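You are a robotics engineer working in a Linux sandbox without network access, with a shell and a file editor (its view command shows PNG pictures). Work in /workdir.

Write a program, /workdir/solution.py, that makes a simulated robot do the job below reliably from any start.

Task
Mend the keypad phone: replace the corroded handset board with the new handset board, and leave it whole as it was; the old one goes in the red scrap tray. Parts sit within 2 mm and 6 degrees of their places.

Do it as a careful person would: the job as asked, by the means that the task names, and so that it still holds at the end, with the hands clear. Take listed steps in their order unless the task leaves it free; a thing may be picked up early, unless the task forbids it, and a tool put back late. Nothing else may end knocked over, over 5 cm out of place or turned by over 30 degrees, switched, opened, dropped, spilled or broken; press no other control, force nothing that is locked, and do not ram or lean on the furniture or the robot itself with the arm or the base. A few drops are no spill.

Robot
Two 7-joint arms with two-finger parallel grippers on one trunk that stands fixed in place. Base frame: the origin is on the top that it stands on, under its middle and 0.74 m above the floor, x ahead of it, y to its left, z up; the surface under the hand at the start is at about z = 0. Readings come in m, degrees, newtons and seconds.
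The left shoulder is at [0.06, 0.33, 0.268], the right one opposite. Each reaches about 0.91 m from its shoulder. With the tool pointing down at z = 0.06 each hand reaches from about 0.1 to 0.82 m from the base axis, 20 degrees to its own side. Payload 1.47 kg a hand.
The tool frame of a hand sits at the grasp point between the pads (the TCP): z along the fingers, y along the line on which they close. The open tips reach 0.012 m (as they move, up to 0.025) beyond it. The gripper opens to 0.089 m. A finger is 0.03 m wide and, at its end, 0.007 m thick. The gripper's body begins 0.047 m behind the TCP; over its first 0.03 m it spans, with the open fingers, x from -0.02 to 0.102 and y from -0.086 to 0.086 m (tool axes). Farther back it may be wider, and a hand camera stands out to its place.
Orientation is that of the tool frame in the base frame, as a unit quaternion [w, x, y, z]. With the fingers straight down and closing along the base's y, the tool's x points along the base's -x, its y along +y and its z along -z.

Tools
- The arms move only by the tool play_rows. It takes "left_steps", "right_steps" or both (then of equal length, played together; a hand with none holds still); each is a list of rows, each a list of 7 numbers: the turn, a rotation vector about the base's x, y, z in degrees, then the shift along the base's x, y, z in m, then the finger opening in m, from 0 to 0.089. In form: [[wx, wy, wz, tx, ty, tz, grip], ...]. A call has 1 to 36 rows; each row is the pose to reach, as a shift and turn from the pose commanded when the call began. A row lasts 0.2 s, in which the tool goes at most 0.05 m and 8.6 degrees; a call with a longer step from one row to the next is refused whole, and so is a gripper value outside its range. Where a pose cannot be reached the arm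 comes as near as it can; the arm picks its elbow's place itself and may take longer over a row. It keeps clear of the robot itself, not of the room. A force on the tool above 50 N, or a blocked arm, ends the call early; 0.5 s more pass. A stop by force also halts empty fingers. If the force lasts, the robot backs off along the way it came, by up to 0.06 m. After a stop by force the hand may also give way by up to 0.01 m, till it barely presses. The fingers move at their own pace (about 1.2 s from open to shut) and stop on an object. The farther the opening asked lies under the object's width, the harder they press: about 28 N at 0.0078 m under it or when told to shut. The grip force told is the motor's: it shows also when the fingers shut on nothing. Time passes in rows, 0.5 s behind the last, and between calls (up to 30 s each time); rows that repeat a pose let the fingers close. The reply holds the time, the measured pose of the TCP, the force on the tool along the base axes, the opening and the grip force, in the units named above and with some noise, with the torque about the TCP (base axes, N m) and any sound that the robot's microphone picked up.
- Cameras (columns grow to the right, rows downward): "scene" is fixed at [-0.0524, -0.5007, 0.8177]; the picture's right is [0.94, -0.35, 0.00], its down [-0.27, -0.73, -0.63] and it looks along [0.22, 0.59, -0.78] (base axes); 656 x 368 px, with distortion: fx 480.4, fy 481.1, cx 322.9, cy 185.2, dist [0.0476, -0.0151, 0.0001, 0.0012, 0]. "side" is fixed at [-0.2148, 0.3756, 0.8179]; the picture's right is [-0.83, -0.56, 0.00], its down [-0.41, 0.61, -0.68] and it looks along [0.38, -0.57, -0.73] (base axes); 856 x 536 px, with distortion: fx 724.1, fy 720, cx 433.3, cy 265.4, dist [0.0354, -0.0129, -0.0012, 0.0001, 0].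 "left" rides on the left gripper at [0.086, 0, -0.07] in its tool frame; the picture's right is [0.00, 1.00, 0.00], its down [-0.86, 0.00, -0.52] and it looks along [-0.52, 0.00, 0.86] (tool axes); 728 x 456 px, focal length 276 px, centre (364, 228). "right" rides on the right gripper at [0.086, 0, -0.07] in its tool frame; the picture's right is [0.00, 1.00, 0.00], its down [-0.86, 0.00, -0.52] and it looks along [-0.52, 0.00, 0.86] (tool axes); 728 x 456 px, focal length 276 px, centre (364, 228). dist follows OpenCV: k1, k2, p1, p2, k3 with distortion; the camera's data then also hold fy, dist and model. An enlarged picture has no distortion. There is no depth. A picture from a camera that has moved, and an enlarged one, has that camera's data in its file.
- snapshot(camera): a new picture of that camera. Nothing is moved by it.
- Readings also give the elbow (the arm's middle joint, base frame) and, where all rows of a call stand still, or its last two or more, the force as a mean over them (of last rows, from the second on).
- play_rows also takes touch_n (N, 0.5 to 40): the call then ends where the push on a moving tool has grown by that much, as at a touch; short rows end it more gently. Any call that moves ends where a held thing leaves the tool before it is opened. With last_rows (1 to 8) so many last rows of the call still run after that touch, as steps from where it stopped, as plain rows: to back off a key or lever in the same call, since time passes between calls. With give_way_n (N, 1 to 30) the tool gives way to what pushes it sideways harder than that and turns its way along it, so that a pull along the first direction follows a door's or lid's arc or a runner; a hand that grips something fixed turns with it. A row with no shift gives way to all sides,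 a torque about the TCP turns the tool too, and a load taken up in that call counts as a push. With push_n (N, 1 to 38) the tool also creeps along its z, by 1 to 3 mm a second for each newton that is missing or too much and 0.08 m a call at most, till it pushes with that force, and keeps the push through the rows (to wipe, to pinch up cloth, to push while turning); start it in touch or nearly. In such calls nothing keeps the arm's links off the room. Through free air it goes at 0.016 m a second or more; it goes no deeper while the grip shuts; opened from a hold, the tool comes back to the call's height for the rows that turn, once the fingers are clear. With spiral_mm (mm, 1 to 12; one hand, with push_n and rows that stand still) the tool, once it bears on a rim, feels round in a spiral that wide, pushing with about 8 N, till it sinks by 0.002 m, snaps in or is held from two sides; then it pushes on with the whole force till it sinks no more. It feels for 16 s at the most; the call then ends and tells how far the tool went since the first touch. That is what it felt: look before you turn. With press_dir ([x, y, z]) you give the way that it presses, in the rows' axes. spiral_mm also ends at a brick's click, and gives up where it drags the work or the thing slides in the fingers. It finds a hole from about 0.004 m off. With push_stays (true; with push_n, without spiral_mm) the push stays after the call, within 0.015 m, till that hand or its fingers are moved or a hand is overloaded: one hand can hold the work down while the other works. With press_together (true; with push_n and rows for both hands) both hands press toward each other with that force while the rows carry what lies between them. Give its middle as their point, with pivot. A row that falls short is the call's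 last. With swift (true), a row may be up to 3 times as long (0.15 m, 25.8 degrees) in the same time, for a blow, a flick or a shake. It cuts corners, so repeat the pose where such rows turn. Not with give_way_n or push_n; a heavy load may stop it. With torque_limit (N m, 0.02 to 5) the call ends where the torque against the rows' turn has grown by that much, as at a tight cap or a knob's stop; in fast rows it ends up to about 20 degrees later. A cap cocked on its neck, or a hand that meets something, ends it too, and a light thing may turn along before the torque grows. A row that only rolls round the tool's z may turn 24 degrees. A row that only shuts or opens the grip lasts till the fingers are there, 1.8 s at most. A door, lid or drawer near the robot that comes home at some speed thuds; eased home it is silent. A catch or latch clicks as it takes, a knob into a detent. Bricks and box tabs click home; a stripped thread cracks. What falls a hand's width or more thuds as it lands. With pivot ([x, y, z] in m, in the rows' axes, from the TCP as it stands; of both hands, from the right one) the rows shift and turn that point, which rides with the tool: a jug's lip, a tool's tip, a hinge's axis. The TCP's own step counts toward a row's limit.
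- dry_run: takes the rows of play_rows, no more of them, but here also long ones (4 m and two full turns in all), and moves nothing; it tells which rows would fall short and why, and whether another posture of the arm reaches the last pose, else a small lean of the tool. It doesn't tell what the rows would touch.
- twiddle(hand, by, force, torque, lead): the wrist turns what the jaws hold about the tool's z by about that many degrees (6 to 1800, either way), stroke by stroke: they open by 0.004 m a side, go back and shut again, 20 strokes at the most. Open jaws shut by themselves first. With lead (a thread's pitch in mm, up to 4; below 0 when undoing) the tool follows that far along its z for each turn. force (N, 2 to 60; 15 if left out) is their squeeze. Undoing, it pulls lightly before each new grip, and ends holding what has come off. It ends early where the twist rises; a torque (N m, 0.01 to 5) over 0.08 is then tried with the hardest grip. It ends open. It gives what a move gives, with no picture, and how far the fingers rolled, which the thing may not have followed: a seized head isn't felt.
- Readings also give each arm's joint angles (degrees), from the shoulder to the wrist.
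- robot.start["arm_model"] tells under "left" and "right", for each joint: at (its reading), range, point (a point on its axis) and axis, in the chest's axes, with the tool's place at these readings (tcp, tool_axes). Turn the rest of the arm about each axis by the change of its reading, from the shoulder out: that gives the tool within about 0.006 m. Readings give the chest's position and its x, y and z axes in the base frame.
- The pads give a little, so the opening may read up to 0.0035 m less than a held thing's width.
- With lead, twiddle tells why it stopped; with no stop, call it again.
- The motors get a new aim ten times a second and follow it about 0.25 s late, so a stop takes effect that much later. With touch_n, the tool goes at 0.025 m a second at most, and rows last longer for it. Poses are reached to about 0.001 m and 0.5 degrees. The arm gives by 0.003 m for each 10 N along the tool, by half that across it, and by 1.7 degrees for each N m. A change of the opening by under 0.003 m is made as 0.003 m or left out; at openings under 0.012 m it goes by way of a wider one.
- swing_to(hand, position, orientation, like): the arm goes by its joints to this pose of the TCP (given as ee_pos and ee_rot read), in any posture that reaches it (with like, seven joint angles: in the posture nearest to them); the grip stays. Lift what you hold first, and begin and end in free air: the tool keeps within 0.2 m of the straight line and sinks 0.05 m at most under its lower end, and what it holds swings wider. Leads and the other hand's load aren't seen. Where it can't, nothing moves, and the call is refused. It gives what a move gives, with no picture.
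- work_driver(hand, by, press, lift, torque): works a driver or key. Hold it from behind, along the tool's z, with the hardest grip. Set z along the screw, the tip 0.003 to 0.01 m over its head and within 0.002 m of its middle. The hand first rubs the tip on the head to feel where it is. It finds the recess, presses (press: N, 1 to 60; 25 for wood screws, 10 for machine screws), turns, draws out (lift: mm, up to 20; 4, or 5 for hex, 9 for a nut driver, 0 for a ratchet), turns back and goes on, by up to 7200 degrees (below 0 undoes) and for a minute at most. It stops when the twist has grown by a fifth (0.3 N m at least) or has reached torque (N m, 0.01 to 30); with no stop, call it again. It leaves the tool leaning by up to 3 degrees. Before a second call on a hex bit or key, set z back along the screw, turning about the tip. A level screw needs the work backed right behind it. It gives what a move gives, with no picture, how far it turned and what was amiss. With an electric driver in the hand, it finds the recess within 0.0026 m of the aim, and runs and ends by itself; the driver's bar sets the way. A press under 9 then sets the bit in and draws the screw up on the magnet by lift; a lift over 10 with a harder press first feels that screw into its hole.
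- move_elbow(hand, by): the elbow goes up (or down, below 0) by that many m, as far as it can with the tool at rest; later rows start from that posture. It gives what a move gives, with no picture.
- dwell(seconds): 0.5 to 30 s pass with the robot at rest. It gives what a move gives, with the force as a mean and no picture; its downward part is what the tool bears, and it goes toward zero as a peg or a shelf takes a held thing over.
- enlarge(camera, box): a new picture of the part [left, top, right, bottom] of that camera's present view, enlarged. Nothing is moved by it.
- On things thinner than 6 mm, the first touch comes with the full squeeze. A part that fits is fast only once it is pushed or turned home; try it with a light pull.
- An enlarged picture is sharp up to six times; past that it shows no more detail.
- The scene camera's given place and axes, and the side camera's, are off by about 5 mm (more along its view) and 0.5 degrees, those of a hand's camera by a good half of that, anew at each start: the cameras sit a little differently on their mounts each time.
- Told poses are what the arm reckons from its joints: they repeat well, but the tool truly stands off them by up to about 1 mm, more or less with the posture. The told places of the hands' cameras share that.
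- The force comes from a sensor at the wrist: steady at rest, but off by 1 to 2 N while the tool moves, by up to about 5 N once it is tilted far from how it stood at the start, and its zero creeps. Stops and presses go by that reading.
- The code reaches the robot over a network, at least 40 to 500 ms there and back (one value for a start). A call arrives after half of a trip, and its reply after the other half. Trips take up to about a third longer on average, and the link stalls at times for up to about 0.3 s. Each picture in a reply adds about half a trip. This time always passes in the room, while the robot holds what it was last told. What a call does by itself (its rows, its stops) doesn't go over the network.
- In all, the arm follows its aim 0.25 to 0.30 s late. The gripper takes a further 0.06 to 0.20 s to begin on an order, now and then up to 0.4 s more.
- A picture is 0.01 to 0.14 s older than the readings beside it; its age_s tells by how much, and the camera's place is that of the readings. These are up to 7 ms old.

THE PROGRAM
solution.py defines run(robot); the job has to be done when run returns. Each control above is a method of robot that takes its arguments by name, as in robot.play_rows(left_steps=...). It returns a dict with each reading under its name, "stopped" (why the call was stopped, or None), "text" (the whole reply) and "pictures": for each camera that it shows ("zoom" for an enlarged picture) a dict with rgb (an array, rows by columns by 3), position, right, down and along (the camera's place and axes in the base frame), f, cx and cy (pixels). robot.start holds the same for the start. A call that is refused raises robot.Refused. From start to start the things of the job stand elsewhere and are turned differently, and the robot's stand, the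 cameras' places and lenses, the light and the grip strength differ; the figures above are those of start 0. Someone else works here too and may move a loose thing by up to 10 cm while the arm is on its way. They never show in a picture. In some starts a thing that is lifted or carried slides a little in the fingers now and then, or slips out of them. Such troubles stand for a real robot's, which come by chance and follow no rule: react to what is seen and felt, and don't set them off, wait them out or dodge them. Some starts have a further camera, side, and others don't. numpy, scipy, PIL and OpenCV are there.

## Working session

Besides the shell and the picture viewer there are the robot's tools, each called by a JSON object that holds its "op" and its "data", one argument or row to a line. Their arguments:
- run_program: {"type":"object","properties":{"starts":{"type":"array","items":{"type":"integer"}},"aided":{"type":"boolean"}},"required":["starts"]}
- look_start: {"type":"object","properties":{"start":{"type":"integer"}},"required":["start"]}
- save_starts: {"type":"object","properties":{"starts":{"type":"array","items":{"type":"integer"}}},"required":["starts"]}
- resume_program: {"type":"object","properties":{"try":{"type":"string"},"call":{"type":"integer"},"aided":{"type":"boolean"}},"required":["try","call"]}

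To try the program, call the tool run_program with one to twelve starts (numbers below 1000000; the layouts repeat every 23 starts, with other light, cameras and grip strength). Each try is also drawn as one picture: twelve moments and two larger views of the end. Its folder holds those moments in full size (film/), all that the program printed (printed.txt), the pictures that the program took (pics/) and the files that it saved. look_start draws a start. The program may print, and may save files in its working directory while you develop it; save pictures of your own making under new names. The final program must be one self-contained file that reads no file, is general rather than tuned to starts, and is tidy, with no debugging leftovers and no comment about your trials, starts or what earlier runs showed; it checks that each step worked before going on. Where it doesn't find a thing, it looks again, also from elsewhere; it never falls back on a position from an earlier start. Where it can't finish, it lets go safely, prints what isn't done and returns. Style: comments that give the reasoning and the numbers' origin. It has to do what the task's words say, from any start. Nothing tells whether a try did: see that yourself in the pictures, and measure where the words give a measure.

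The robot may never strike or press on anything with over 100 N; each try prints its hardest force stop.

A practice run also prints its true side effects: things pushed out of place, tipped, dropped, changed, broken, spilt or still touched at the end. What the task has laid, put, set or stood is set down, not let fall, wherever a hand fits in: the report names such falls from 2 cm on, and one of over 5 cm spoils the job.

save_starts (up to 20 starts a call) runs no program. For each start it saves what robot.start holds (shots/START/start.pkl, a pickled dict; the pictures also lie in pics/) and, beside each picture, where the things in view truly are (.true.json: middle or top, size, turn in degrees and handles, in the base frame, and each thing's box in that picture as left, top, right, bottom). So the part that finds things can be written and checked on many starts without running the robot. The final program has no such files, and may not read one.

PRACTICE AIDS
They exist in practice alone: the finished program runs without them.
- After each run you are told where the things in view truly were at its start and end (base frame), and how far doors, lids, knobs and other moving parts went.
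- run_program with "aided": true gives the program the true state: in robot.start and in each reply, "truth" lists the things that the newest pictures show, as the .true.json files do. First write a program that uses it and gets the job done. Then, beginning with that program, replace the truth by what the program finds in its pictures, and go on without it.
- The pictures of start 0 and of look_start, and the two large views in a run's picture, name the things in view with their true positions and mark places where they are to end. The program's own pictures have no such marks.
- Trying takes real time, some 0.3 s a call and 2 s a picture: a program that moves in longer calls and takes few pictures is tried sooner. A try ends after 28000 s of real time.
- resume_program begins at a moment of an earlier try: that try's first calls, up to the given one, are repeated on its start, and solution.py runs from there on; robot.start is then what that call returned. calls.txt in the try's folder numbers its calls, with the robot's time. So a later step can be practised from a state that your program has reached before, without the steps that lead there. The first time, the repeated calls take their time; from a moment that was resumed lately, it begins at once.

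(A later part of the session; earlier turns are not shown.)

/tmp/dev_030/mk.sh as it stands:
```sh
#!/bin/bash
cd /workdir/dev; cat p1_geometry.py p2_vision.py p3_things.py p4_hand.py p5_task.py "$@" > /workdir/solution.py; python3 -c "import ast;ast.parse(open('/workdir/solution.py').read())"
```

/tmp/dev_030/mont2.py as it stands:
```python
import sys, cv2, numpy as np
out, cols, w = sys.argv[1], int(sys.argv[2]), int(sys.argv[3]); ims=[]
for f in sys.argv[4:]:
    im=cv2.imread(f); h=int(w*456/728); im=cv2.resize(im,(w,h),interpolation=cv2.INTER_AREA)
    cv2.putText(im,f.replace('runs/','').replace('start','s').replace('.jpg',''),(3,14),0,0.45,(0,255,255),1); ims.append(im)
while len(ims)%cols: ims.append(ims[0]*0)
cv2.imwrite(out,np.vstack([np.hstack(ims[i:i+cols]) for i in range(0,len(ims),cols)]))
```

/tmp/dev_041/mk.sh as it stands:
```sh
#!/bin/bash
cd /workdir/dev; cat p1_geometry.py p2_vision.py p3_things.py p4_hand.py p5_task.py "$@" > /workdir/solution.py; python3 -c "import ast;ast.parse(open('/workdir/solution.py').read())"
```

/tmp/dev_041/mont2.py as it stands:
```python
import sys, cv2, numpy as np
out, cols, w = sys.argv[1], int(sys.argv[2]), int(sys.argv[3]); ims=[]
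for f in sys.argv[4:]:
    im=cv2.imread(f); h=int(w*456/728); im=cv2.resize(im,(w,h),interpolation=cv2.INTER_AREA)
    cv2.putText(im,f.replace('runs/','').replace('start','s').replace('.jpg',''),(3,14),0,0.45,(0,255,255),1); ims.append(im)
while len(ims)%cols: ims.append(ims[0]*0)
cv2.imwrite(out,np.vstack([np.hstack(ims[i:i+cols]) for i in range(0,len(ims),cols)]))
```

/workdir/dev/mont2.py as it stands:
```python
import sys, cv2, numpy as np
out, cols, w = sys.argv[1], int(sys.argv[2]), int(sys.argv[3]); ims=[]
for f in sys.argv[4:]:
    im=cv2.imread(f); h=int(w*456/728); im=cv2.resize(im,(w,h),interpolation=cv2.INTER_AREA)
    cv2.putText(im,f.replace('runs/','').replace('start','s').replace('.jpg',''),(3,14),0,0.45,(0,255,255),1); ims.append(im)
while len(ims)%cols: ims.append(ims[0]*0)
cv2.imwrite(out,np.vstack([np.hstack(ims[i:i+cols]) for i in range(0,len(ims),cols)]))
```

```bash
cd /workdir; for d in runs/064_*; do echo == $d; cat $d/printed.txt; grep -n "PRINT\|> topple\|DROP\|> clasp" $d/log.txt | cut -c1-130 ; done | head -190
```

```text
== runs/064_start14
36: > clasp front cover (190.33 0.28 26.16|-0.02 0.00 0.00) G(t0 c15 p0 w48 a0) 
84: > clasp keypad (163.67 0.13 27.17|0.10 0.00 0.00) G(t0 c15 p0 w33 a0) 
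116: > topple overturned keypad (219.28 202.94 23.03|-90.03 -69.00 -180.00) 
135: > clasp overturned keypad (217.51 184.64 6.45|89.17 0.00 0.00) G(t0 c15 p0 w46 a0) 
155:DROP keypad (165.70 150.80 65.40|106.83 0.00 -180.00)
158:PRINT Trying again: the keypad was let go on purpose.
209: > clasp overturned keypad (164.22 153.21 11.77|101.56 0.71 -4.52) G(t0 c15 p0 w46 a0) 
237: > topple overturned keypad (219.30 202.79 23.11|-90.05 -69.00 -180.00) 
269: > clasp keypad (219.56 185.35 6.86|-0.84 0.00 0.00) G(t0 c15 p0 w33 a0) 
321: > clasp display (211.42 0.11 26.84|0.06 0.00 0.00) G(t0 c10 p7 w36 a0) 
351: > topple overturned display (219.55 202.86 23.22|-90.05 -69.00 180.00) 
370: > clasp overturned display (218.64 184.99 6.16|89.42 0.00 0.00) G(t0 c15 p0 w43 a0) 
389:DROP display (210.20 63.80 65.90|93.81 -1.30 179.96)
392:PRINT Trying again: the display was let go on purpose.
465: > clasp overturned display (207.90 62.15 4.74|94.43 0.31 9.46) G(t0 c15 p0 w43 a0) 
471:PRINT Trying another grip: the fingers do not get down round the overturned display.
480: > clasp overturned display (207.48 62.22 4.61|94.42 0.32 9.45) G(t0 c0 p12 w43 a0) 
486:PRINT Trying another grip: the fingers do not get down round the overturned display.
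495: > clasp overturned display (207.77 62.29 4.75|94.44 0.30 9.44) G(t0 c0 p-12 w43 a0) 
503:PRINT Trying another grip: the fingers do not get down round the overturned display.
513: > clasp overturned display (207.70 62.24 4.70|94.41 0.32 9.44) G(t0 c0 p-30 w43 a0) 
521:PRINT Trying another grip: the fingers do not get down round the overturned display.
538: > clasp overturned display (207.90 62.27 4.61|94.45 0.34 9.42) G(t0 c13 p12 w43 a0) 
545:PRINT Trying another grip: the fingers do not get down round the overturned display.
554: > clasp overturned display (207.95 62.21 4.77|94.43 0.31 9.43) G(t0 c13 p-12 w43 a0) 
562:PRINT Trying another grip: the fingers do not get down round the overturned display.
572: > clasp overturned display (207.89 61.91 4.75|94.42 0.31 9.44) G(t0 c13 p-30 w43 a0) 
579:PRINT Trying another grip: the fingers do not get down round the overturned display.
596: > clasp overturned display (207.81 62.17 4.66|94.43 0.31 9.45) G(t0 c-13 p12 w43 a0) 
599:PRINT Trying another grip: something is in the right hand's way.
608: > clasp overturned display (207.85 62.14 4.64|94.43 0.30 9.46) G(t0 c-13 p-12 w43 a0) 
616:PRINT Trying another grip: the fingers do not get down round the overturned display.
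626: > clasp overturned display (207.83 62.17 4.70|94.42 0.31 9.46) G(t0 c-13 p-30 w43 a0) 
632:PRINT Trying another grip: the fingers do not get down round the overturned display.
649: > clasp overturned display (207.80 62.46 4.68|94.42 0.30 9.45) G(t90 c0 p12 w36 a0) 
656:PRINT Trying another grip: the fingers do not get down round the overturned display.
665: > clasp overturned display (207.68 62.14 4.62|94.42 0.30 9.45) G(t90 c0 p-12 w36 a0) 
672:PRINT Trying another grip: the fingers do not get down round the overturned display.
681: > clasp overturned display (207.78 62.41 4.63|94.43 0.32 9.45) G(t90 c0 p30 w36 a0) 
688:PRINT Trying another grip: the fingers do not get down round the overturned display.
697: > clasp overturned display (207.83 62.15 4.64|94.46 0.33 9.45) G(t90 c0 p-30 w36 a0) 
704:PRINT Trying another grip: the fingers do not get down round the overturned display.
713: > clasp overturned display (207.99 62.25 4.63|94.44 0.32 9.42) G(t90 c15 p12 w36 a0) 
720:PRINT Trying another grip: the fingers do not get down round the overturned display.
729: > clasp overturned display (207.97 62.25 4.93|94.42 0.32 9.45) G(t90 c15 p-12 w36 a0) 
737:PRINT Trying another grip: the fingers do not get down round the overturned display.
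746: > clasp overturned display (207.90 62.33 4.45|94.44 0.32 9.43) G(t90 c15 p30 w36 a0) 
755:PRINT Trying another grip: the fingers do not get down round the overturned display.
764: > clasp overturned display (207.91 62.12 4.59|94.42 0.33 9.43) G(t90 c15 p-30 w36 a0) 
770:PRINT Trying another grip: the fingers do not get down round the overturned display.
779: > clasp overturned display (207.90 62.24 4.72|94.46 0.31 9.43) G(t90 c-15 p12 w36 a0) 
782:PRINT Trying another grip: something is in the right hand's way.
791: > clasp overturned display (207.95 62.13 4.76|94.42 0.32 9.46) G(t90 c-15 p-12 w36 a0) 
796:PRINT Trying another grip: something is in the right hand's way.
805: > clasp overturned display (207.84 62.13 4.58|94.44 0.31 9.47) G(t90 c-15 p30 w36 a0) 
808:PRINT Trying another grip: something is in the right hand's way.
817: > clasp overturned display (207.70 62.43 4.52|94.43 0.32 9.42) G(t90 c-15 p-30 w36 a0) 
822:PRINT Trying another grip: something is in the right hand's way.
831: > clasp overturned display (207.63 62.12 4.71|94.44 0.32 9.43) G(t30 c0 p12 w55 a0) 
834:PRINT Trying another grip: something is in the right hand's way.
843: > clasp overturned display (207.78 62.22 4.57|94.44 0.32 9.43) G(t30 c0 p-12 w55 a0) 
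850:PRINT Trying another grip: the fingers do not get down round the overturned display.
860: > clasp overturned display (207.83 62.08 4.79|94.41 0.31 9.45) G(t30 c0 p-30 w55 a0) 
870:PRINT Trying another grip: the fingers do not get down round the overturned display.
879: > clasp overturned display (207.77 62.25 4.47|94.45 0.31 9.40) G(t30 c18 p12 w55 a0) 
891:PRINT Trying another grip: the right hand was stopped: stopped in row 1 (right hand): the held thing left the tool; the comman
899:PRINT Trying again: the overturned display has moved.
975: > clasp overturned display (205.25 60.85 5.08|96.49 0.31 10.15) G(t0 c15 p0 w43 a0) 
983:PRINT Trying another grip: the fingers do not get down round the overturned display.
992: > clasp overturned display (205.24 60.83 5.21|96.48 0.33 10.16) G(t0 c0 p12 w43 a0) 
1003:PRINT Trying another grip: the fingers do not get down round the overturned display.
1012: > clasp overturned display (205.06 61.02 4.93|96.51 0.30 10.16) G(t0 c0 p-12 w43 a0) 
1018:PRINT Trying another grip: the fingers do not get down round the overturned display.
1028: > clasp overturned display (205.03 60.92 4.69|96.51 0.32 10.20) G(t0 c0 p-30 w43 a0) 
1036:PRINT Trying another grip: the fingers do not get down round the overturned display.
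1053: > clasp overturned display (205.01 60.84 4.99|96.50 0.33 10.21) G(t0 c13 p12 w43 a0) 
1061:PRINT Trying another grip: the fingers do not get down round the overturned display.
1070: > clasp overturned display (204.96 60.92 4.88|96.52 0.32 10.20) G(t0 c13 p-12 w43 a0) 
1078:PRINT Trying another grip: the fingers do not get down round the overturned display.
1088: > clasp overturned display (205.15 60.92 5.09|96.52 0.30 10.22) G(t0 c13 p-30 w43 a0) 
1097:PRINT Trying another grip: the fingers do not get down round the overturned display.
1114: > clasp overturned display (204.97 60.92 5.08|96.50 0.32 10.24) G(t0 c-13 p12 w43 a0) 
1117:PRINT Trying another grip: something is in the right hand's way.
1126: > clasp overturned display (205.04 60.68 4.96|96.51 0.29 10.21) G(t0 c-13 p-12 w43 a0) 
1132:PRINT Trying another grip: the fingers do not get down round the overturned display.
1142: > clasp overturned display (204.99 60.98 4.90|96.52 0.29 10.24) G(t0 c-13 p-30 w43 a0) 
1151:PRINT Trying another grip: the fingers do not get down round the overturned display.
1168: > clasp overturned display (204.95 60.78 5.14|96.52 0.33 10.19) G(t90 c0 p12 w36 a0) 
1175:PRINT Trying another grip: the fingers do not get down round the overturned display.
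1184: > clasp overturned display (204.76 60.74 4.92|96.52 0.35 10.21) G(t90 c0 p-12 w36 a0) 
1190:PRINT Trying another grip: something is in the right hand's way.
1199: > clasp overturned display (204.79 60.89 4.86|96.49 0.31 10.25) G(t90 c0 p30 w36 a0) 
1207:PRINT Trying another grip: the fingers do not get down round the overturned display.
1216: > clasp overturned display (204.83 60.86 4.88|96.52 0.32 10.21) G(t90 c0 p-30 w36 a0) 
1223:PRINT Trying another grip: something is in the right hand's way.
1232: > clasp overturned display (204.95 61.24 5.12|96.50 0.29 10.22) G(t90 c15 p12 w36 a0) 
1238:PRINT Trying another grip: the fingers do not get down round the overturned display.
1247: > clasp overturned display (205.02 60.75 4.90|96.50 0.30 10.26) G(t90 c15 p-12 w36 a0) 
1253:PRINT Trying another grip: the fingers do not get down round the overturned display.
1262: > clasp overturned display (205.05 60.78 4.80|96.50 0.32 10.21) G(t90 c15 p30 w36 a0) 
1272:PRINT Trying another grip: the fingers do not get down round the overturned display.
1281: > clasp overturned display (204.94 60.85 4.84|96.50 0.32 10.22) G(t90 c15 p-30 w36 a0) 
1288:PRINT Trying another grip: the fingers do not get down round the overturned display.
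1297: > clasp overturned display (204.77 61.10 4.90|96.53 0.32 10.20) G(t90 c-15 p12 w36 a0) 
1302:PRINT Trying another grip: something is in the right hand's way.
1311: > clasp overturned display (204.98 60.86 5.10|96.52 0.32 10.18) G(t90 c-15 p-12 w36 a0) 
1317:PRINT Trying another grip: the fingers do not get down round the overturned display.
1326: > clasp overturned display (205.05 60.92 4.80|96.52 0.31 10.25) G(t90 c-15 p30 w36 a0) 
1331:PRINT Trying another grip: something is in the right hand's way.
1340: > clasp overturned display (205.07 60.84 5.05|96.49 0.33 10.25) G(t90 c-15 p-30 w36 a0) 
1345:PRINT Trying another grip: something is in the right hand's way.
1354: > clasp overturned display (205.21 60.78 4.92|96.52 0.30 10.18) G(t30 c0 p12 w55 a0) 
1357:PRINT Trying another grip: something is in the right hand's way.
1366: > clasp overturned display (204.98 60.89 4.91|96.50 0.34 10.18) G(t30 c0 p-12 w55 a0) 
1374:PRINT Trying another grip: the fingers do not get down round the overturned display.
1384: > clasp overturned display (205.09 61.00 4.92|96.52 0.31 10.19) G(t30 c0 p-30 w55 a0) 
1390:PRINT Trying another grip: the fingers do not get down round the overturned display.
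1399: > clasp overturned display (205.25 60.96 5.02|96.48 0.31 10.20) G(t30 c18 p12 w55 a0) 
1414:PRINT Trying another grip: the jaws shut to 28.4 mm, not on the overturned display.
1422:PRINT Trying again: the overturned display has moved.
1495: > clasp overturned display (201.90 60.99 5.24|95.75 0.29 11.25) G(t0 c15 p0 w43 a0) 
1501:PRINT Trying another grip: the fingers do not get down round the overturned display.
1510: > clasp overturned display (201.69 60.91 5.37|95.71 0.30 11.28) G(t0 c0 p12 w43 a0) 
1517:PRINT Trying another grip: the fingers do not get down round the overturned display.
1526: > clasp overturned display (201.77 61.08 5.56|95.72 0.31 11.30) G(t0 c0 p-12 w43 a0) 
1532:PRINT Trying another grip: the fingers do not get down round the overturned display.
1542: > clasp overturned display (201.59 60.98 5.35|95.72 0.29 11.28) G(t0 c0 p-30 w43 a0) 
1552:PRINT Trying another grip: the fingers do not get down round the overturned display.
1569: > clasp overturned display (201.77 61.07 5.69|95.73 0.27 11.28) G(t0 c13 p12 w43 a0) 
1576:PRINT Trying another grip: the fingers do not get down round the overturned display.
1585: > clasp overturned display (201.78 61.08 5.54|95.75 0.27 11.27) G(t0 c13 p-12 w43 a0) 
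1593:PRINT Trying another grip: the fingers do not get down round the overturned display.
1603: > clasp overturned display (201.77 61.00 5.45|95.73 0.30 11.29) G(t0 c13 p-30 w43 a0) 
1611:PRINT Trying another grip: the fingers do not get down round the overturned display.
1628: > clasp overturned display (201.97 60.91 5.51|95.74 0.31 11.28) G(t0 c-13 p12 w43 a0) 
1631:PRINT Trying another grip: something is in the right hand's way.
1640: > clasp overturned display (201.91 61.13 5.25|95.73 0.31 11.28) G(t0 c-13 p-12 w43 a0) 
1646:PRINT Trying another grip: the fingers do not get down round the overturned display.
1656: > clasp overturned display (201.73 61.05 5.37|95.71 0.29 11.30) G(t0 c-13 p-30 w43 a0) 
1662:PRINT Trying another grip: the fingers do not get down round the overturned display.
1679: > clasp overturned display (201.91 61.07 5.64|95.73 0.24 11.27) G(t90 c0 p12 w36 a0) 
1686:PRINT Trying another grip: the fingers do not get down round the overturned display.
1695: > clasp overturned display (201.66 60.86 5.51|95.73 0.29 11.28) G(t90 c0 p-12 w36 a0) 
1702:PRINT Trying another grip: the fingers do not get down round the overturned display.
1711: > clasp overturned display (201.74 61.11 5.50|95.74 0.30 11.27) G(t90 c0 p30 w36 a0) 
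1723:PRINT Trying another grip: the fingers do not get down round the overturned display.
1732: > clasp overturned display (201.59 61.13 5.32|95.76 0.27 11.24) G(t90 c0 p-30 w36 a0) 
1738:PRINT Trying another grip: the fingers do not get down round the overturned display.
1747: > clasp overturned display (201.70 61.10 5.36|95.73 0.28 11.27) G(t90 c15 p12 w36 a0) 
1754:PRINT Trying another grip: the fingers do not get down round the overturned display.
1763: > clasp overturned display (201.85 61.11 5.54|95.70 0.29 11.30) G(t90 c15 p-12 w36 a0) 
1794: > topple overturned display (219.16 202.98 23.12|-90.03 -69.00 180.00) 
1829: > clasp display (219.66 186.45 6.97|0.37 0.00 0.00) G(t0 c10 p7 w36 a0) 
== runs/064_start15
36: > clasp front cover (189.98 -0.38 25.77|0.14 0.00 0.00) G(t0 c15 p0 w48 a0) 
85: > clasp keypad (163.43 -0.56 26.45|0.23 0.00 0.00) G(t0 c15 p0 w33 a0) 
115: > topple overturned keypad (219.38 201.19 22.06|-89.90 -69.00 180.00) 
134: > clasp overturned keypad (218.91 184.51 5.92|89.84 0.00 0.00) G(t0 c15 p0 w46 a0) 
153:DROP keypad (164.40 71.00 65.40|96.00 0.31 -179.66)
156:PRINT Trying again: the keypad was let go on purpose.
179: > clasp keypad (171.78 44.03 8.63|-7.76 -1.07 -7.32) G(t0 c15 p0 w33 a0) 
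182:PRINT Trying another grip: something is in the right hand's way.
191: > clasp keypad (171.90 43.74 8.88|-7.77 -1.14 -7.37) G(t0 c0 p12 w33 a0) 
194:PRINT Trying another grip: something is in the right hand's way.
203: > clasp keypad (171.78 43.51 8.52|-7.80 -1.07 -7.30) G(t0 c0 p-12 w33 a0) 
206:PRINT Trying another grip: something is in the right hand's way.
216: > clasp keypad (171.69 44.27 8.51|-7.76 -1.03 -7.36) G(t0 c0 p-30 w33 a0) 
219:PRINT Trying another grip: something is in the right hand's way.
228: > clasp keypad (171.74 44.05 8.73|-7.78 -1.12 -7.32) G(t0 c14 p12 w33 a0) 
231:PRINT Trying another grip: something is in the right hand's way.
240: > clasp keypad (171.90 43.50 8.82|-7.76 -1.10 -7.33) G(t0 c14 p-12 w33 a0) 
246:PRINT Trying another grip: something is in the right hand's way.
256: > clasp keypad (171.61 43.68 8.50|-7.80 -1.08 -7.34) G(t0 c14 p-30 w33 a0) 
261:PRINT Trying another grip: something is in the right hand's way.
270: > clasp keypad (171.61 43.73 8.47|-7.82 -1.11 -7.30) G(t0 c-14 p12 w33 a0) 
273:PRINT Trying another grip: something is in the right hand's way.
282: > clasp keypad (171.46 43.71 8.77|-7.80 -1.02 -7.32) G(t0 c-14 p-12 w33 a0) 
290:PRINT Trying another grip: the fingers do not get down round the keypad.
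300: > clasp keypad (171.67 44.00 8.40|-7.78 -1.02 -7.32) G(t0 c-14 p-30 w33 a0) 
307:PRINT Trying another grip: the fingers do not get down round the keypad.
316: > clasp keypad (171.71 43.84 8.70|-7.76 -1.04 -7.40) G(t90 c0 p12 w41 a0) 
319:PRINT Trying another grip: something is in the right hand's way.
328: > clasp keypad (171.59 43.79 8.64|-7.75 -1.08 -7.40) G(t90 c0 p-12 w41 a0) 
342:PRINT Trying again: the keypad slipped out of the fingers.
365: > clasp keypad (178.07 42.46 9.03|4.54 0.33 -7.30) G(t0 c15 p0 w33 a0) 
368:PRINT Trying another grip: something is in the right hand's way.
377: > clasp keypad (178.02 42.59 8.96|4.61 0.29 -7.24) G(t0 c0 p12 w33 a0) 
380:PRINT Trying another grip: something is in the right hand's way.
389: > clasp keypad (178.03 42.53 9.00|4.58 0.29 -7.22) G(t0 c0 p-12 w33 a0) 
```

```bash
cd /workdir; ls runs/064_start14/*.jpg | grep drop; python3 dev/mont2.py /tmp/m.png 4 420 runs/064_start1[4-7]/drop_*.jpg; sed -n 455,500p runs/064_start14/log.txt | cut -c1-200; for d in runs/064_*; do echo $d $(grep -c "another grip" $d/log.txt) $(grep RESULT $d/log.txt | tr '\n' ' '); done
```

```text
runs/064_start14/drop_display.jpg
runs/064_start14/drop_keypad.jpg
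      #288 t686 r (209.80 62.40 75.30|3.78 0.12 -0.23) F [0.2, -0.3, -0.4] w49.9 0.1  J [34, 7, 35, 138, -7, 36, 70]
    misfit 14.98 1.54
    look v289 overturned display None q 0.43 204
      #290 t691 r (200.70 63.70 189.70|-0.11 0.00 -0.00) F [0.2, -0.2, -0.5] w15.9 0.1  J [34, -9, 35, 131, 6, 56, 66]
      #292 t694 r (200.70 63.70 189.60|0.00 0.00 -0.00) F [0.0, -0.2, -0.6] w15.9 0.0  J [34, -9, 35, 131, 6, 56, 66]
    look v293 overturned display (208.34 64.01 5.14|-85.84 1.30 -8.31) q 1.0 4
      #294 t699 r (207.90 63.60 66.60|94.30 -0.01 0.32) F [0.3, -0.4, -0.4] w49.9 0.0  J [35, 8, 34, 139, -8, 35, -19]
    misfit 1.82 0.40
    look v295 overturned display (207.90 62.15 4.74|94.43 0.31 9.46) q 1.0 4
    misfit 0.95 3.54
 > clasp overturned display (207.90 62.15 4.74|94.43 0.31 9.46) G(t0 c15 p0 w43 a0) 
      #296 t702 r (214.50 63.70 66.20|94.43 0.44 9.60) F [0.2, -0.5, -0.5] w49.9 0.0  J [30, 12, 35, 134, 2, 41, -30]
      #297 t705 r (212.60 62.50 33.00|94.41 0.22 9.19) F [0.1, -0.5, -0.4] w49.9 0.0  J [32, 17, 33, 135, -2, 35, -28]
   > settle (212.73 62.68 33.91|94.43 0.31 -170.54) 
   > lower (211.26 62.51 25.03|94.43 0.31 -170.54) 
      #298 t707 r (212.20 61.90 29.70|94.41 0.22 9.19) F [0.2, -0.2, -0.5] w49.9 0.1 stopped in row 8 (right hand): the force on the tool changed by as much as was asked; the  J [32, 18, 33, 135, -3, 
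PRINT Trying another grip: the fingers do not get down round the overturned display.
 > release 
      #299 t709 r (212.20 61.90 29.70|94.41 0.22 9.19) F [0.2, -0.3, -0.5] w49.9 0.1  J [32, 18, 33, 135, -3, 35, -28]
      #300 t712 r (211.80 62.50 66.00|94.44 0.53 9.52) F [0.2, -0.5, -0.4] w49.9 0.0  J [30, 12, 35, 134, 2, 41, -30]
      #301 t714 r (207.40 62.20 65.70|94.46 -0.33 0.15) F [0.3, -0.3, -0.5] w49.9 0.2  J [35, 8, 34, 139, -8, 34, -19]
    misfit 0.43 -0.12
    look v302 overturned display (207.48 62.22 4.61|94.42 0.32 9.45) q 1.0 4
    misfit 0.43 -0.12
    misfit 0.95 3.54
 > clasp overturned display (207.48 62.22 4.61|94.42 0.32 9.45) G(t0 c0 p12 w43 a0) 
      #303 t716 r (215.80 52.80 65.80|96.58 12.09 9.60) F [0.3, -0.5, -0.3] w47.3 0.1  J [35, 18, 33, 125, -8, 55, -22]
      #304 t719 r (213.60 53.00 36.50|96.58 12.09 9.60) F [0.2, -0.6, -0.5] w47.3 0.0  J [36, 22, 32, 126, -11, 51, -20]
   > settle (213.56 52.93 36.77|96.42 12.15 -170.33) 
   > lower (212.09 52.77 27.90|96.42 12.15 -170.33) 
      #305 t721 r (212.90 53.80 35.20|96.50 12.11 9.60) F [0.0, -0.8, -0.1] w47.3 0.1 stopped in row 6 (right hand): the force on the tool changed by as much as was asked; the  J [36, 22, 31, 126, -11
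PRINT Trying another grip: the fingers do not get down round the overturned display.
 > release 
      #306 t722 r (213.00 53.80 35.20|96.50 12.11 9.60) F [-0.1, -0.7, -0.1] w47.3 0.0  J [36, 22, 31, 126, -11, 51, -20]
      #307 t726 r (212.90 53.20 66.30|96.50 12.11 9.60) F [0.0, -0.6, -0.5] w47.3 0.2  J [35, 17, 33, 126, -8, 55, -22]
      #308 t728 r (207.70 62.60 65.90|94.13 0.32 0.01) F [-0.3, -0.5, -0.4] w49.9 0.0  J [35, 8, 34, 139, -9, 35, -18]
    misfit 0.30 0.15
    look v309 overturned display (207.77 62.29 4.75|94.44 0.30 9.44) q 1.0 4
    misfit 0.20 0.02
    misfit 0.95 3.54
 > clasp overturned display (207.77 62.29 4.75|94.44 0.30 9.44) G(t0 c0 p-12 w43 a0) 
      #310 t730 r (213.80 72.90 65.90|92.36 -11.53 9.80) F [0.0, -0.5, -0.4] w47.3 0.2  J [25, 9, 40, 141, 18, 28, -45]
      #311 t733 r (211.90 72.70 36.30|92.36 -11.53 9.80) F [0.2, -0.7, -0.6] w47.3 0.1  J [27, 15, 38, 142, 14, 22, -43]
   > settle (212.31 72.75 36.81|92.44 -11.54 -170.36) 
      #312 t735 r (212.20 73.20 37.10|92.82 -11.39 9.42) F [0.2, -0.6, -0.5] w47.3 0.1  J [27, 14, 38, 142, 14, 22, -43]
      #313 t737 r (212.30 72.90 37.00|92.38 -11.69 9.47) F [0.2, -0.6, -0.5] w47.3 0.1  J [27, 14, 38, 142, 14, 22, -43]
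runs/064_start14 67 RESULT ok take off the front cover RESULT ok take off the keypad RESULT ok take off the display
runs/064_start15 44 RESULT ok take off the front cover RESULT ok take off the keypad RESULT ok take off the display
runs/064_start16 13 RESULT ok take off the front cover RESULT ok take off the keypad RESULT ok take off the display
runs/064_start17 18 RESULT ok take off the front cover RESULT ok take off the keypad RESULT ok take off the display
```

View /tmp/m.png

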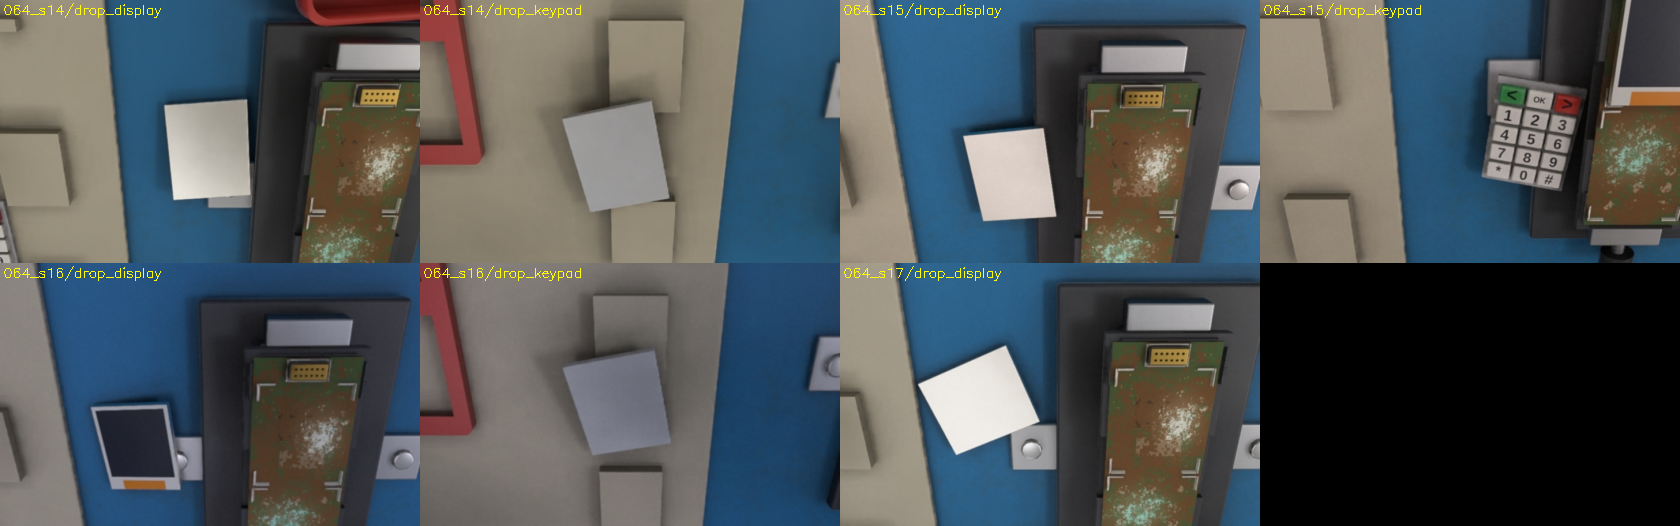

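```bash
cd /workdir/dev; echo 'NDROP, NSTEP, PARTS = 2, 4, [CAPSULE]' > cfg_caps.py; ./mk.sh dbg.py drop.py cfg_caps.py; tail -3 ../solution.py
```

```text
    log("PRINT", *a)
    if "RESULT" in a[0]: builtins.print(*a)
NDROP, NSTEP, PARTS = 2, 4, [CAPSULE]
```

{"op": "run_program", "data": {
  "starts": [18,19,20,21,22]
}}

```text
start 18: the program ran to its end; ended at 361 s after 174 calls; force stops 0; side effects: none; picture: runs/065_start18/film.png
truly, at the start (base frame, m): new handset board middle [0.064, -0.138, 0.015], turned -98.0 degrees; keypad middle [0.163, 0.0, 0.031], turned -90.0 degrees; small display middle [0.211, 0.0, 0.029], turned -90.0 degrees; front cover middle [0.19, 0.0, 0.029], turned -90.0 degrees; scrap top [0.261, -0.174, 0.006], turned -112.0 degrees; leaflet middle [0.466, 0.094, 0.133], turned -94.0 degrees; red scrap tray middle [0.261, -0.174, 0.015], turned -112.0 degrees; cream cover rest middle [0.185, 0.185, 0.008], turned -90.0 degrees; washer middle [0.247, -0.447, 0.015], turned -90.0 degrees; clamp jaw middle [0.18, -0.451, 0.015], turned -90.0 degrees; purple board rest middle [0.058, -0.176, 0.008], turned -98.0 degrees; washer middle [0.247, -0.492, 0.015], turned -90.0 degrees
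truly, at the end (base frame, m): new handset board middle [0.064, -0.138, 0.015], turned -98.0 degrees; keypad middle [0.161, 0.18, 0.01], turned -90.0 degrees; small display middle [0.249, 0.181, 0.009], turned -91.0 degrees; receiver capsule middle [0.206, 0.186, 0.009], turned -90.0 degrees; front cover middle [0.216, 0.238, 0.01], turned -90.0 degrees; corroded handset board middle [0.19, 0.0, 0.027], turned -90.0 degrees; scrap top [0.261, -0.174, 0.006], turned -112.0 degrees; cream cover rest middle [0.185, 0.185, 0.008], turned -90.0 degrees; leaflet middle [0.466, 0.094, 0.133], turned -94.0 degrees; mended orange phone middle [0.15, 0.465, 0.008], turned -90.0 degrees; red scrap tray middle [0.261, -0.174, 0.015], turned -112.0 degrees; brown return box right front ear middle [0.271, 0.631, 0.002], turned to -0.0 degrees (shut 90.0, open 0.0); purple board rest middle [0.058, -0.176, 0.008], turned -98.0 degrees; brown return box inner wall middle [0.15, 0.577, 0.002], turned to -0.0 degrees (shut 90.0, open 0.0); brown return box wall top middle [0.15, 0.605, 0.002], turned to -0.0 degrees (shut 90.0, open 0.0); brown return box front wall middle [0.15, 0.632, 0.002], turned to -0.0 degrees (shut 90.0, open 0.0)
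truly, parts that move: brown return box right front ear turns from 90 (shut) to 0 (open) degrees: -0 at the start, -0 to -0 on the way, -0 at the end; brown return box inner wall turns from 90 (shut) to 0 (open) degrees: -0 at the start, -0 to -0 on the way, -0 at the end; brown return box wall top turns from 90 (shut) to 0 (open) degrees: -0 at the start, -0 to -0 on the way, -0 at the end; brown return box front wall turns from 90 (shut) to 0 (open) degrees: -0 at the start, -0 to -0 on the way, -0 at the end; brown return box right side turns from 90 (shut) to 0 (open) degrees: 0 at the start, 0 to 0 on the way, 0 at the end; brown return box left front ear turns from 90 (shut) to 0 (open) degrees: -0 at the start, -0 to -0 on the way, -0 at the end

start 19: the program ran to its end; ended at 904 s after 270 calls; force stops 0; side effects: none; picture: runs/065_start19/film.png
truly, at the start (base frame, m): new handset board middle [0.106, -0.13, 0.015], turned -98.0 degrees; keypad middle [0.163, 0.0, 0.031], turned -90.0 degrees; small display middle [0.211, 0.0, 0.029], turned -90.0 degrees; front cover middle [0.19, 0.0, 0.029], turned -90.0 degrees; scrap top [0.275, -0.165, 0.006], turned -73.0 degrees; leaflet middle [0.46, 0.002, 0.133], turned -92.0 degrees; red scrap tray middle [0.275, -0.165, 0.015], turned -73.0 degrees; cream cover rest middle [0.185, 0.185, 0.008], turned -90.0 degrees; purple board rest middle [0.101, -0.168, 0.008], turned -98.0 degrees; washer middle [0.247, -0.447, 0.015], turned -90.0 degrees; clamp jaw middle [0.18, -0.451, 0.015], turned -90.0 degrees; washer middle [0.247, -0.492, 0.015], turned -90.0 degrees
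truly, at the end (base frame, m): new handset board middle [0.106, -0.13, 0.015], turned -98.0 degrees; keypad middle [0.161, 0.18, 0.01], turned -90.0 degrees; small display middle [0.249, 0.182, 0.009], turned -90.0 degrees; receiver capsule middle [0.21, 0.045, 0.009], turned -90.0 degrees; front cover middle [0.216, 0.239, 0.01], turned -90.0 degrees; corroded handset board middle [0.19, 0.0, 0.027], turned -90.0 degrees; scrap top [0.275, -0.165, 0.006], turned -73.0 degrees; cream cover rest middle [0.185, 0.185, 0.008], turned -90.0 degrees; leaflet middle [0.46, 0.002, 0.133], turned -92.0 degrees; mended orange phone middle [0.15, 0.465, 0.008], turned -90.0 degrees; brown return box right front ear middle [0.271, 0.631, 0.002], turned to -0.0 degrees (shut 90.0, open 0.0); brown return box inner wall middle [0.15, 0.577, 0.002], turned to -0.0 degrees (shut 90.0, open 0.0); brown return box wall top middle [0.15, 0.605, 0.002], turned to -0.0 degrees (shut 90.0, open 0.0); red scrap tray middle [0.275, -0.165, 0.015], turned -73.0 degrees; brown return box front wall middle [0.15, 0.632, 0.002], turned to -0.0 degrees (shut 90.0, open 0.0); leaflet middle [0.469, 0.8, 0.133], turned -90.0 degrees
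truly, parts that move: brown return box right front ear turns from 90 (shut) to 0 (open) degrees: -0 at the start, -0 to -0 on the way, -0 at the end; brown return box inner wall turns from 90 (shut) to 0 (open) degrees: -0 at the start, -0 to -0 on the way, -0 at the end; brown return box wall top turns from 90 (shut) to 0 (open) degrees: -0 at the start, -0 to -0 on the way, -0 at the end; brown return box front wall turns from 90 (shut) to 0 (open) degrees: -0 at the start, -0 to -0 on the way, -0 at the end; brown return box right side turns from 90 (shut) to 0 (open) degrees: 0 at the start, 0 to 0 on the way, 0 at the end
RESULT FAIL take off the receiver capsule the receiver capsule is nowhere to be seen

start 20: the program ran to its end; ended at 572 s after 305 calls; force stops 0; side effects: none; picture: runs/065_start20/film.png
truly, at the start (base frame, m): new handset board middle [0.072, -0.141, 0.015], turned -94.0 degrees; keypad middle [0.163, 0.0, 0.031], turned -90.0 degrees; small display middle [0.211, 0.0, 0.029], turned -90.0 degrees; front cover middle [0.19, 0.0, 0.029], turned -90.0 degrees; scrap top [0.234, -0.153, 0.006], turned -78.0 degrees; leaflet middle [0.467, -0.009, 0.133], turned -86.0 degrees; cream cover rest middle [0.185, 0.185, 0.008], turned -90.0 degrees; red scrap tray middle [0.234, -0.153, 0.015], turned -78.0 degrees; washer middle [0.247, -0.447, 0.015], turned -90.0 degrees; washer middle [0.247, -0.492, 0.015], turned -90.0 degrees; clamp jaw middle [0.18, -0.451, 0.015], turned -90.0 degrees
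truly, at the end (base frame, m): new handset board middle [0.072, -0.141, 0.015], turned -94.0 degrees; keypad middle [0.161, 0.179, 0.01], turned -90.0 degrees; small display middle [0.25, 0.181, 0.009], turned -90.0 degrees; receiver capsule middle [0.201, 0.187, 0.009], turned 109.0 degrees; front cover middle [0.217, 0.238, 0.01], turned -90.0 degrees; corroded handset board middle [0.19, 0.0, 0.027], turned -90.0 degrees; scrap top [0.234, -0.153, 0.006], turned -78.0 degrees; cream cover rest middle [0.185, 0.185, 0.008], turned -90.0 degrees; mended orange phone middle [0.15, 0.465, 0.008], turned -90.0 degrees; leaflet middle [0.467, -0.009, 0.133], turned -86.0 degrees; red scrap tray middle [0.234, -0.153, 0.015], turned -78.0 degrees; brown return box right front ear middle [0.271, 0.631, 0.002], turned to -0.0 degrees (shut 90.0, open 0.0); purple board rest middle [0.069, -0.178, 0.008], turned -94.0 degrees; brown return box inner wall middle [0.15, 0.577, 0.002], turned to -0.0 degrees (shut 90.0, open 0.0); brown return box wall top middle [0.15, 0.605, 0.002], turned to -0.0 degrees (shut 90.0, open 0.0); brown return box front wall middle [0.15, 0.632, 0.002], turned to -0.0 degrees (shut 90.0, open 0.0)
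truly, parts that move: brown return box right front ear turns from 90 (shut) to 0 (open) degrees: -0 at the start, -0 to -0 on the way, -0 at the end; brown return box inner wall turns from 90 (shut) to 0 (open) degrees: -0 at the start, -0 to -0 on the way, -0 at the end; brown return box front wall turns from 90 (shut) to 0 (open) degrees: -0 at the start, -0 to -0 on the way, -0 at the end; brown return box left front ear turns from 90 (shut) to 0 (open) degrees: -0 at the start, -0 to -0 on the way, -0 at the end; brown return box wall top turns from 90 (shut) to 0 (open) degrees: -0 at the start, -0 to -0 on the way, -0 at the end

start 21: the program ran to its end; ended at 1178 s after 385 calls; force stops 0; side effects: none; picture: runs/065_start21/film.png
truly, at the start (base frame, m): new handset board middle [0.047, -0.147, 0.015], turned -92.0 degrees; keypad middle [0.163, 0.0, 0.031], turned -90.0 degrees; small display middle [0.211, 0.0, 0.029], turned -90.0 degrees; front cover middle [0.19, 0.0, 0.029], turned -90.0 degrees; scrap top [0.25, -0.231, 0.006], turned -124.0 degrees; leaflet middle [0.472, 0.074, 0.133], turned -95.0 degrees; red scrap tray middle [0.25, -0.231, 0.015], turned -124.0 degrees; cream cover rest middle [0.185, 0.185, 0.008], turned -90.0 degrees; washer middle [0.247, -0.447, 0.015], turned -90.0 degrees; washer middle [0.247, -0.492, 0.015], turned -90.0 degrees; clamp jaw middle [0.18, -0.451, 0.015], turned -90.0 degrees
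truly, at the end (base frame, m): new handset board middle [0.047, -0.147, 0.015], turned -92.0 degrees; keypad middle [0.163, 0.179, 0.01], turned -90.0 degrees; small display middle [0.251, 0.181, 0.009], turned -90.0 degrees; receiver capsule middle [0.221, 0.164, 0.009], turned 62.0 degrees; front cover middle [0.218, 0.238, 0.01], turned -90.0 degrees; corroded handset board middle [0.19, 0.0, 0.027], turned -90.0 degrees; scrap top [0.25, -0.231, 0.006], turned -124.0 degrees; cream cover rest middle [0.185, 0.185, 0.008], turned -90.0 degrees; leaflet middle [0.472, 0.074, 0.133], turned -95.0 degrees; mended orange phone middle [0.15, 0.465, 0.008], turned -90.0 degrees; brown return box right front ear middle [0.271, 0.631, 0.002], turned to -0.0 degrees (shut 90.0, open 0.0); brown return box inner wall middle [0.15, 0.577, 0.002], turned to -0.0 degrees (shut 90.0, open 0.0); brown return box wall top middle [0.15, 0.605, 0.002], turned to -0.0 degrees (shut 90.0, open 0.0); brown return box front wall middle [0.15, 0.632, 0.002], turned to -0.0 degrees (shut 90.0, open 0.0); leaflet middle [0.469, 0.8, 0.133], turned -90.0 degrees; brown return box right side middle [0.271, 0.731, 0.002], turned to 0.0 degrees (shut 90.0, open 0.0)
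truly, parts that move: brown return box right front ear turns from 90 (shut) to 0 (open) degrees: -0 at the start, -0 to -0 on the way, -0 at the end; brown return box inner wall turns from 90 (shut) to 0 (open) degrees: -0 at the start, -0 to -0 on the way, -0 at the end; brown return box wall top turns from 90 (shut) to 0 (open) degrees: -0 at the start, -0 to -0 on the way, -0 at the end; brown return box front wall turns from 90 (shut) to 0 (open) degrees: -0 at the start, -0 to -0 on the way, -0 at the end; brown return box right side turns from 90 (shut) to 0 (open) degrees: 0 at the start, 0 to 0 on the way, 0 at the end; brown return box left front ear turns from 90 (shut) to 0 (open) degrees: -0 at the start, -0 to -0 on the way, -0 at the end
RESULT FAIL take off the receiver capsule the receiver capsule is nowhere to be seen

start 22: the program ran to its end; ended at 998 s after 524 calls; force stops 0; side effects: none; picture: runs/065_start22/film.png
truly, at the start (base frame, m): new handset board middle [0.079, -0.123, 0.015], turned -93.0 degrees; keypad middle [0.163, 0.0, 0.031], turned -90.0 degrees; small display middle [0.211, 0.0, 0.029], turned -90.0 degrees; front cover middle [0.19, 0.0, 0.029], turned -90.0 degrees; scrap top [0.27, -0.142, 0.006], turned -78.0 degrees; leaflet middle [0.493, 0.037, 0.133], turned -101.0 degrees; red scrap tray middle [0.27, -0.142, 0.015], turned -78.0 degrees; cream cover rest middle [0.185, 0.185, 0.008], turned -90.0 degrees
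truly, at the end (base frame, m): new handset board middle [0.079, -0.123, 0.015], turned -93.0 degrees; keypad middle [0.162, 0.179, 0.01], turned -90.0 degrees; small display middle [0.25, 0.181, 0.009], turned -90.0 degrees; receiver capsule middle [0.209, 0.053, 0.004], turned -90.0 degrees; front cover middle [0.217, 0.238, 0.01], turned -90.0 degrees; corroded handset board middle [0.19, 0.0, 0.027], turned -90.0 degrees; scrap top [0.27, -0.142, 0.006], turned -78.0 degrees; cream cover rest middle [0.185, 0.185, 0.008], turned -90.0 degrees; red scrap tray middle [0.27, -0.142, 0.015], turned -78.0 degrees; purple board rest middle [0.077, -0.16, 0.008], turned -93.0 degrees; leaflet middle [0.493, 0.037, 0.133], turned -101.0 degrees; leaflet middle [0.469, 0.8, 0.133], turned -90.0 degrees; brown return box middle [0.15, 0.731, 0.002], turned 0.0 degrees
truly, parts that move: brown return box inner wall turns from 90 (shut) to 0 (open) degrees: -0 at the start, -0 to -0 on the way, -0 at the end
RESULT FAIL take off the receiver capsule no grip takes the receiver capsule
```

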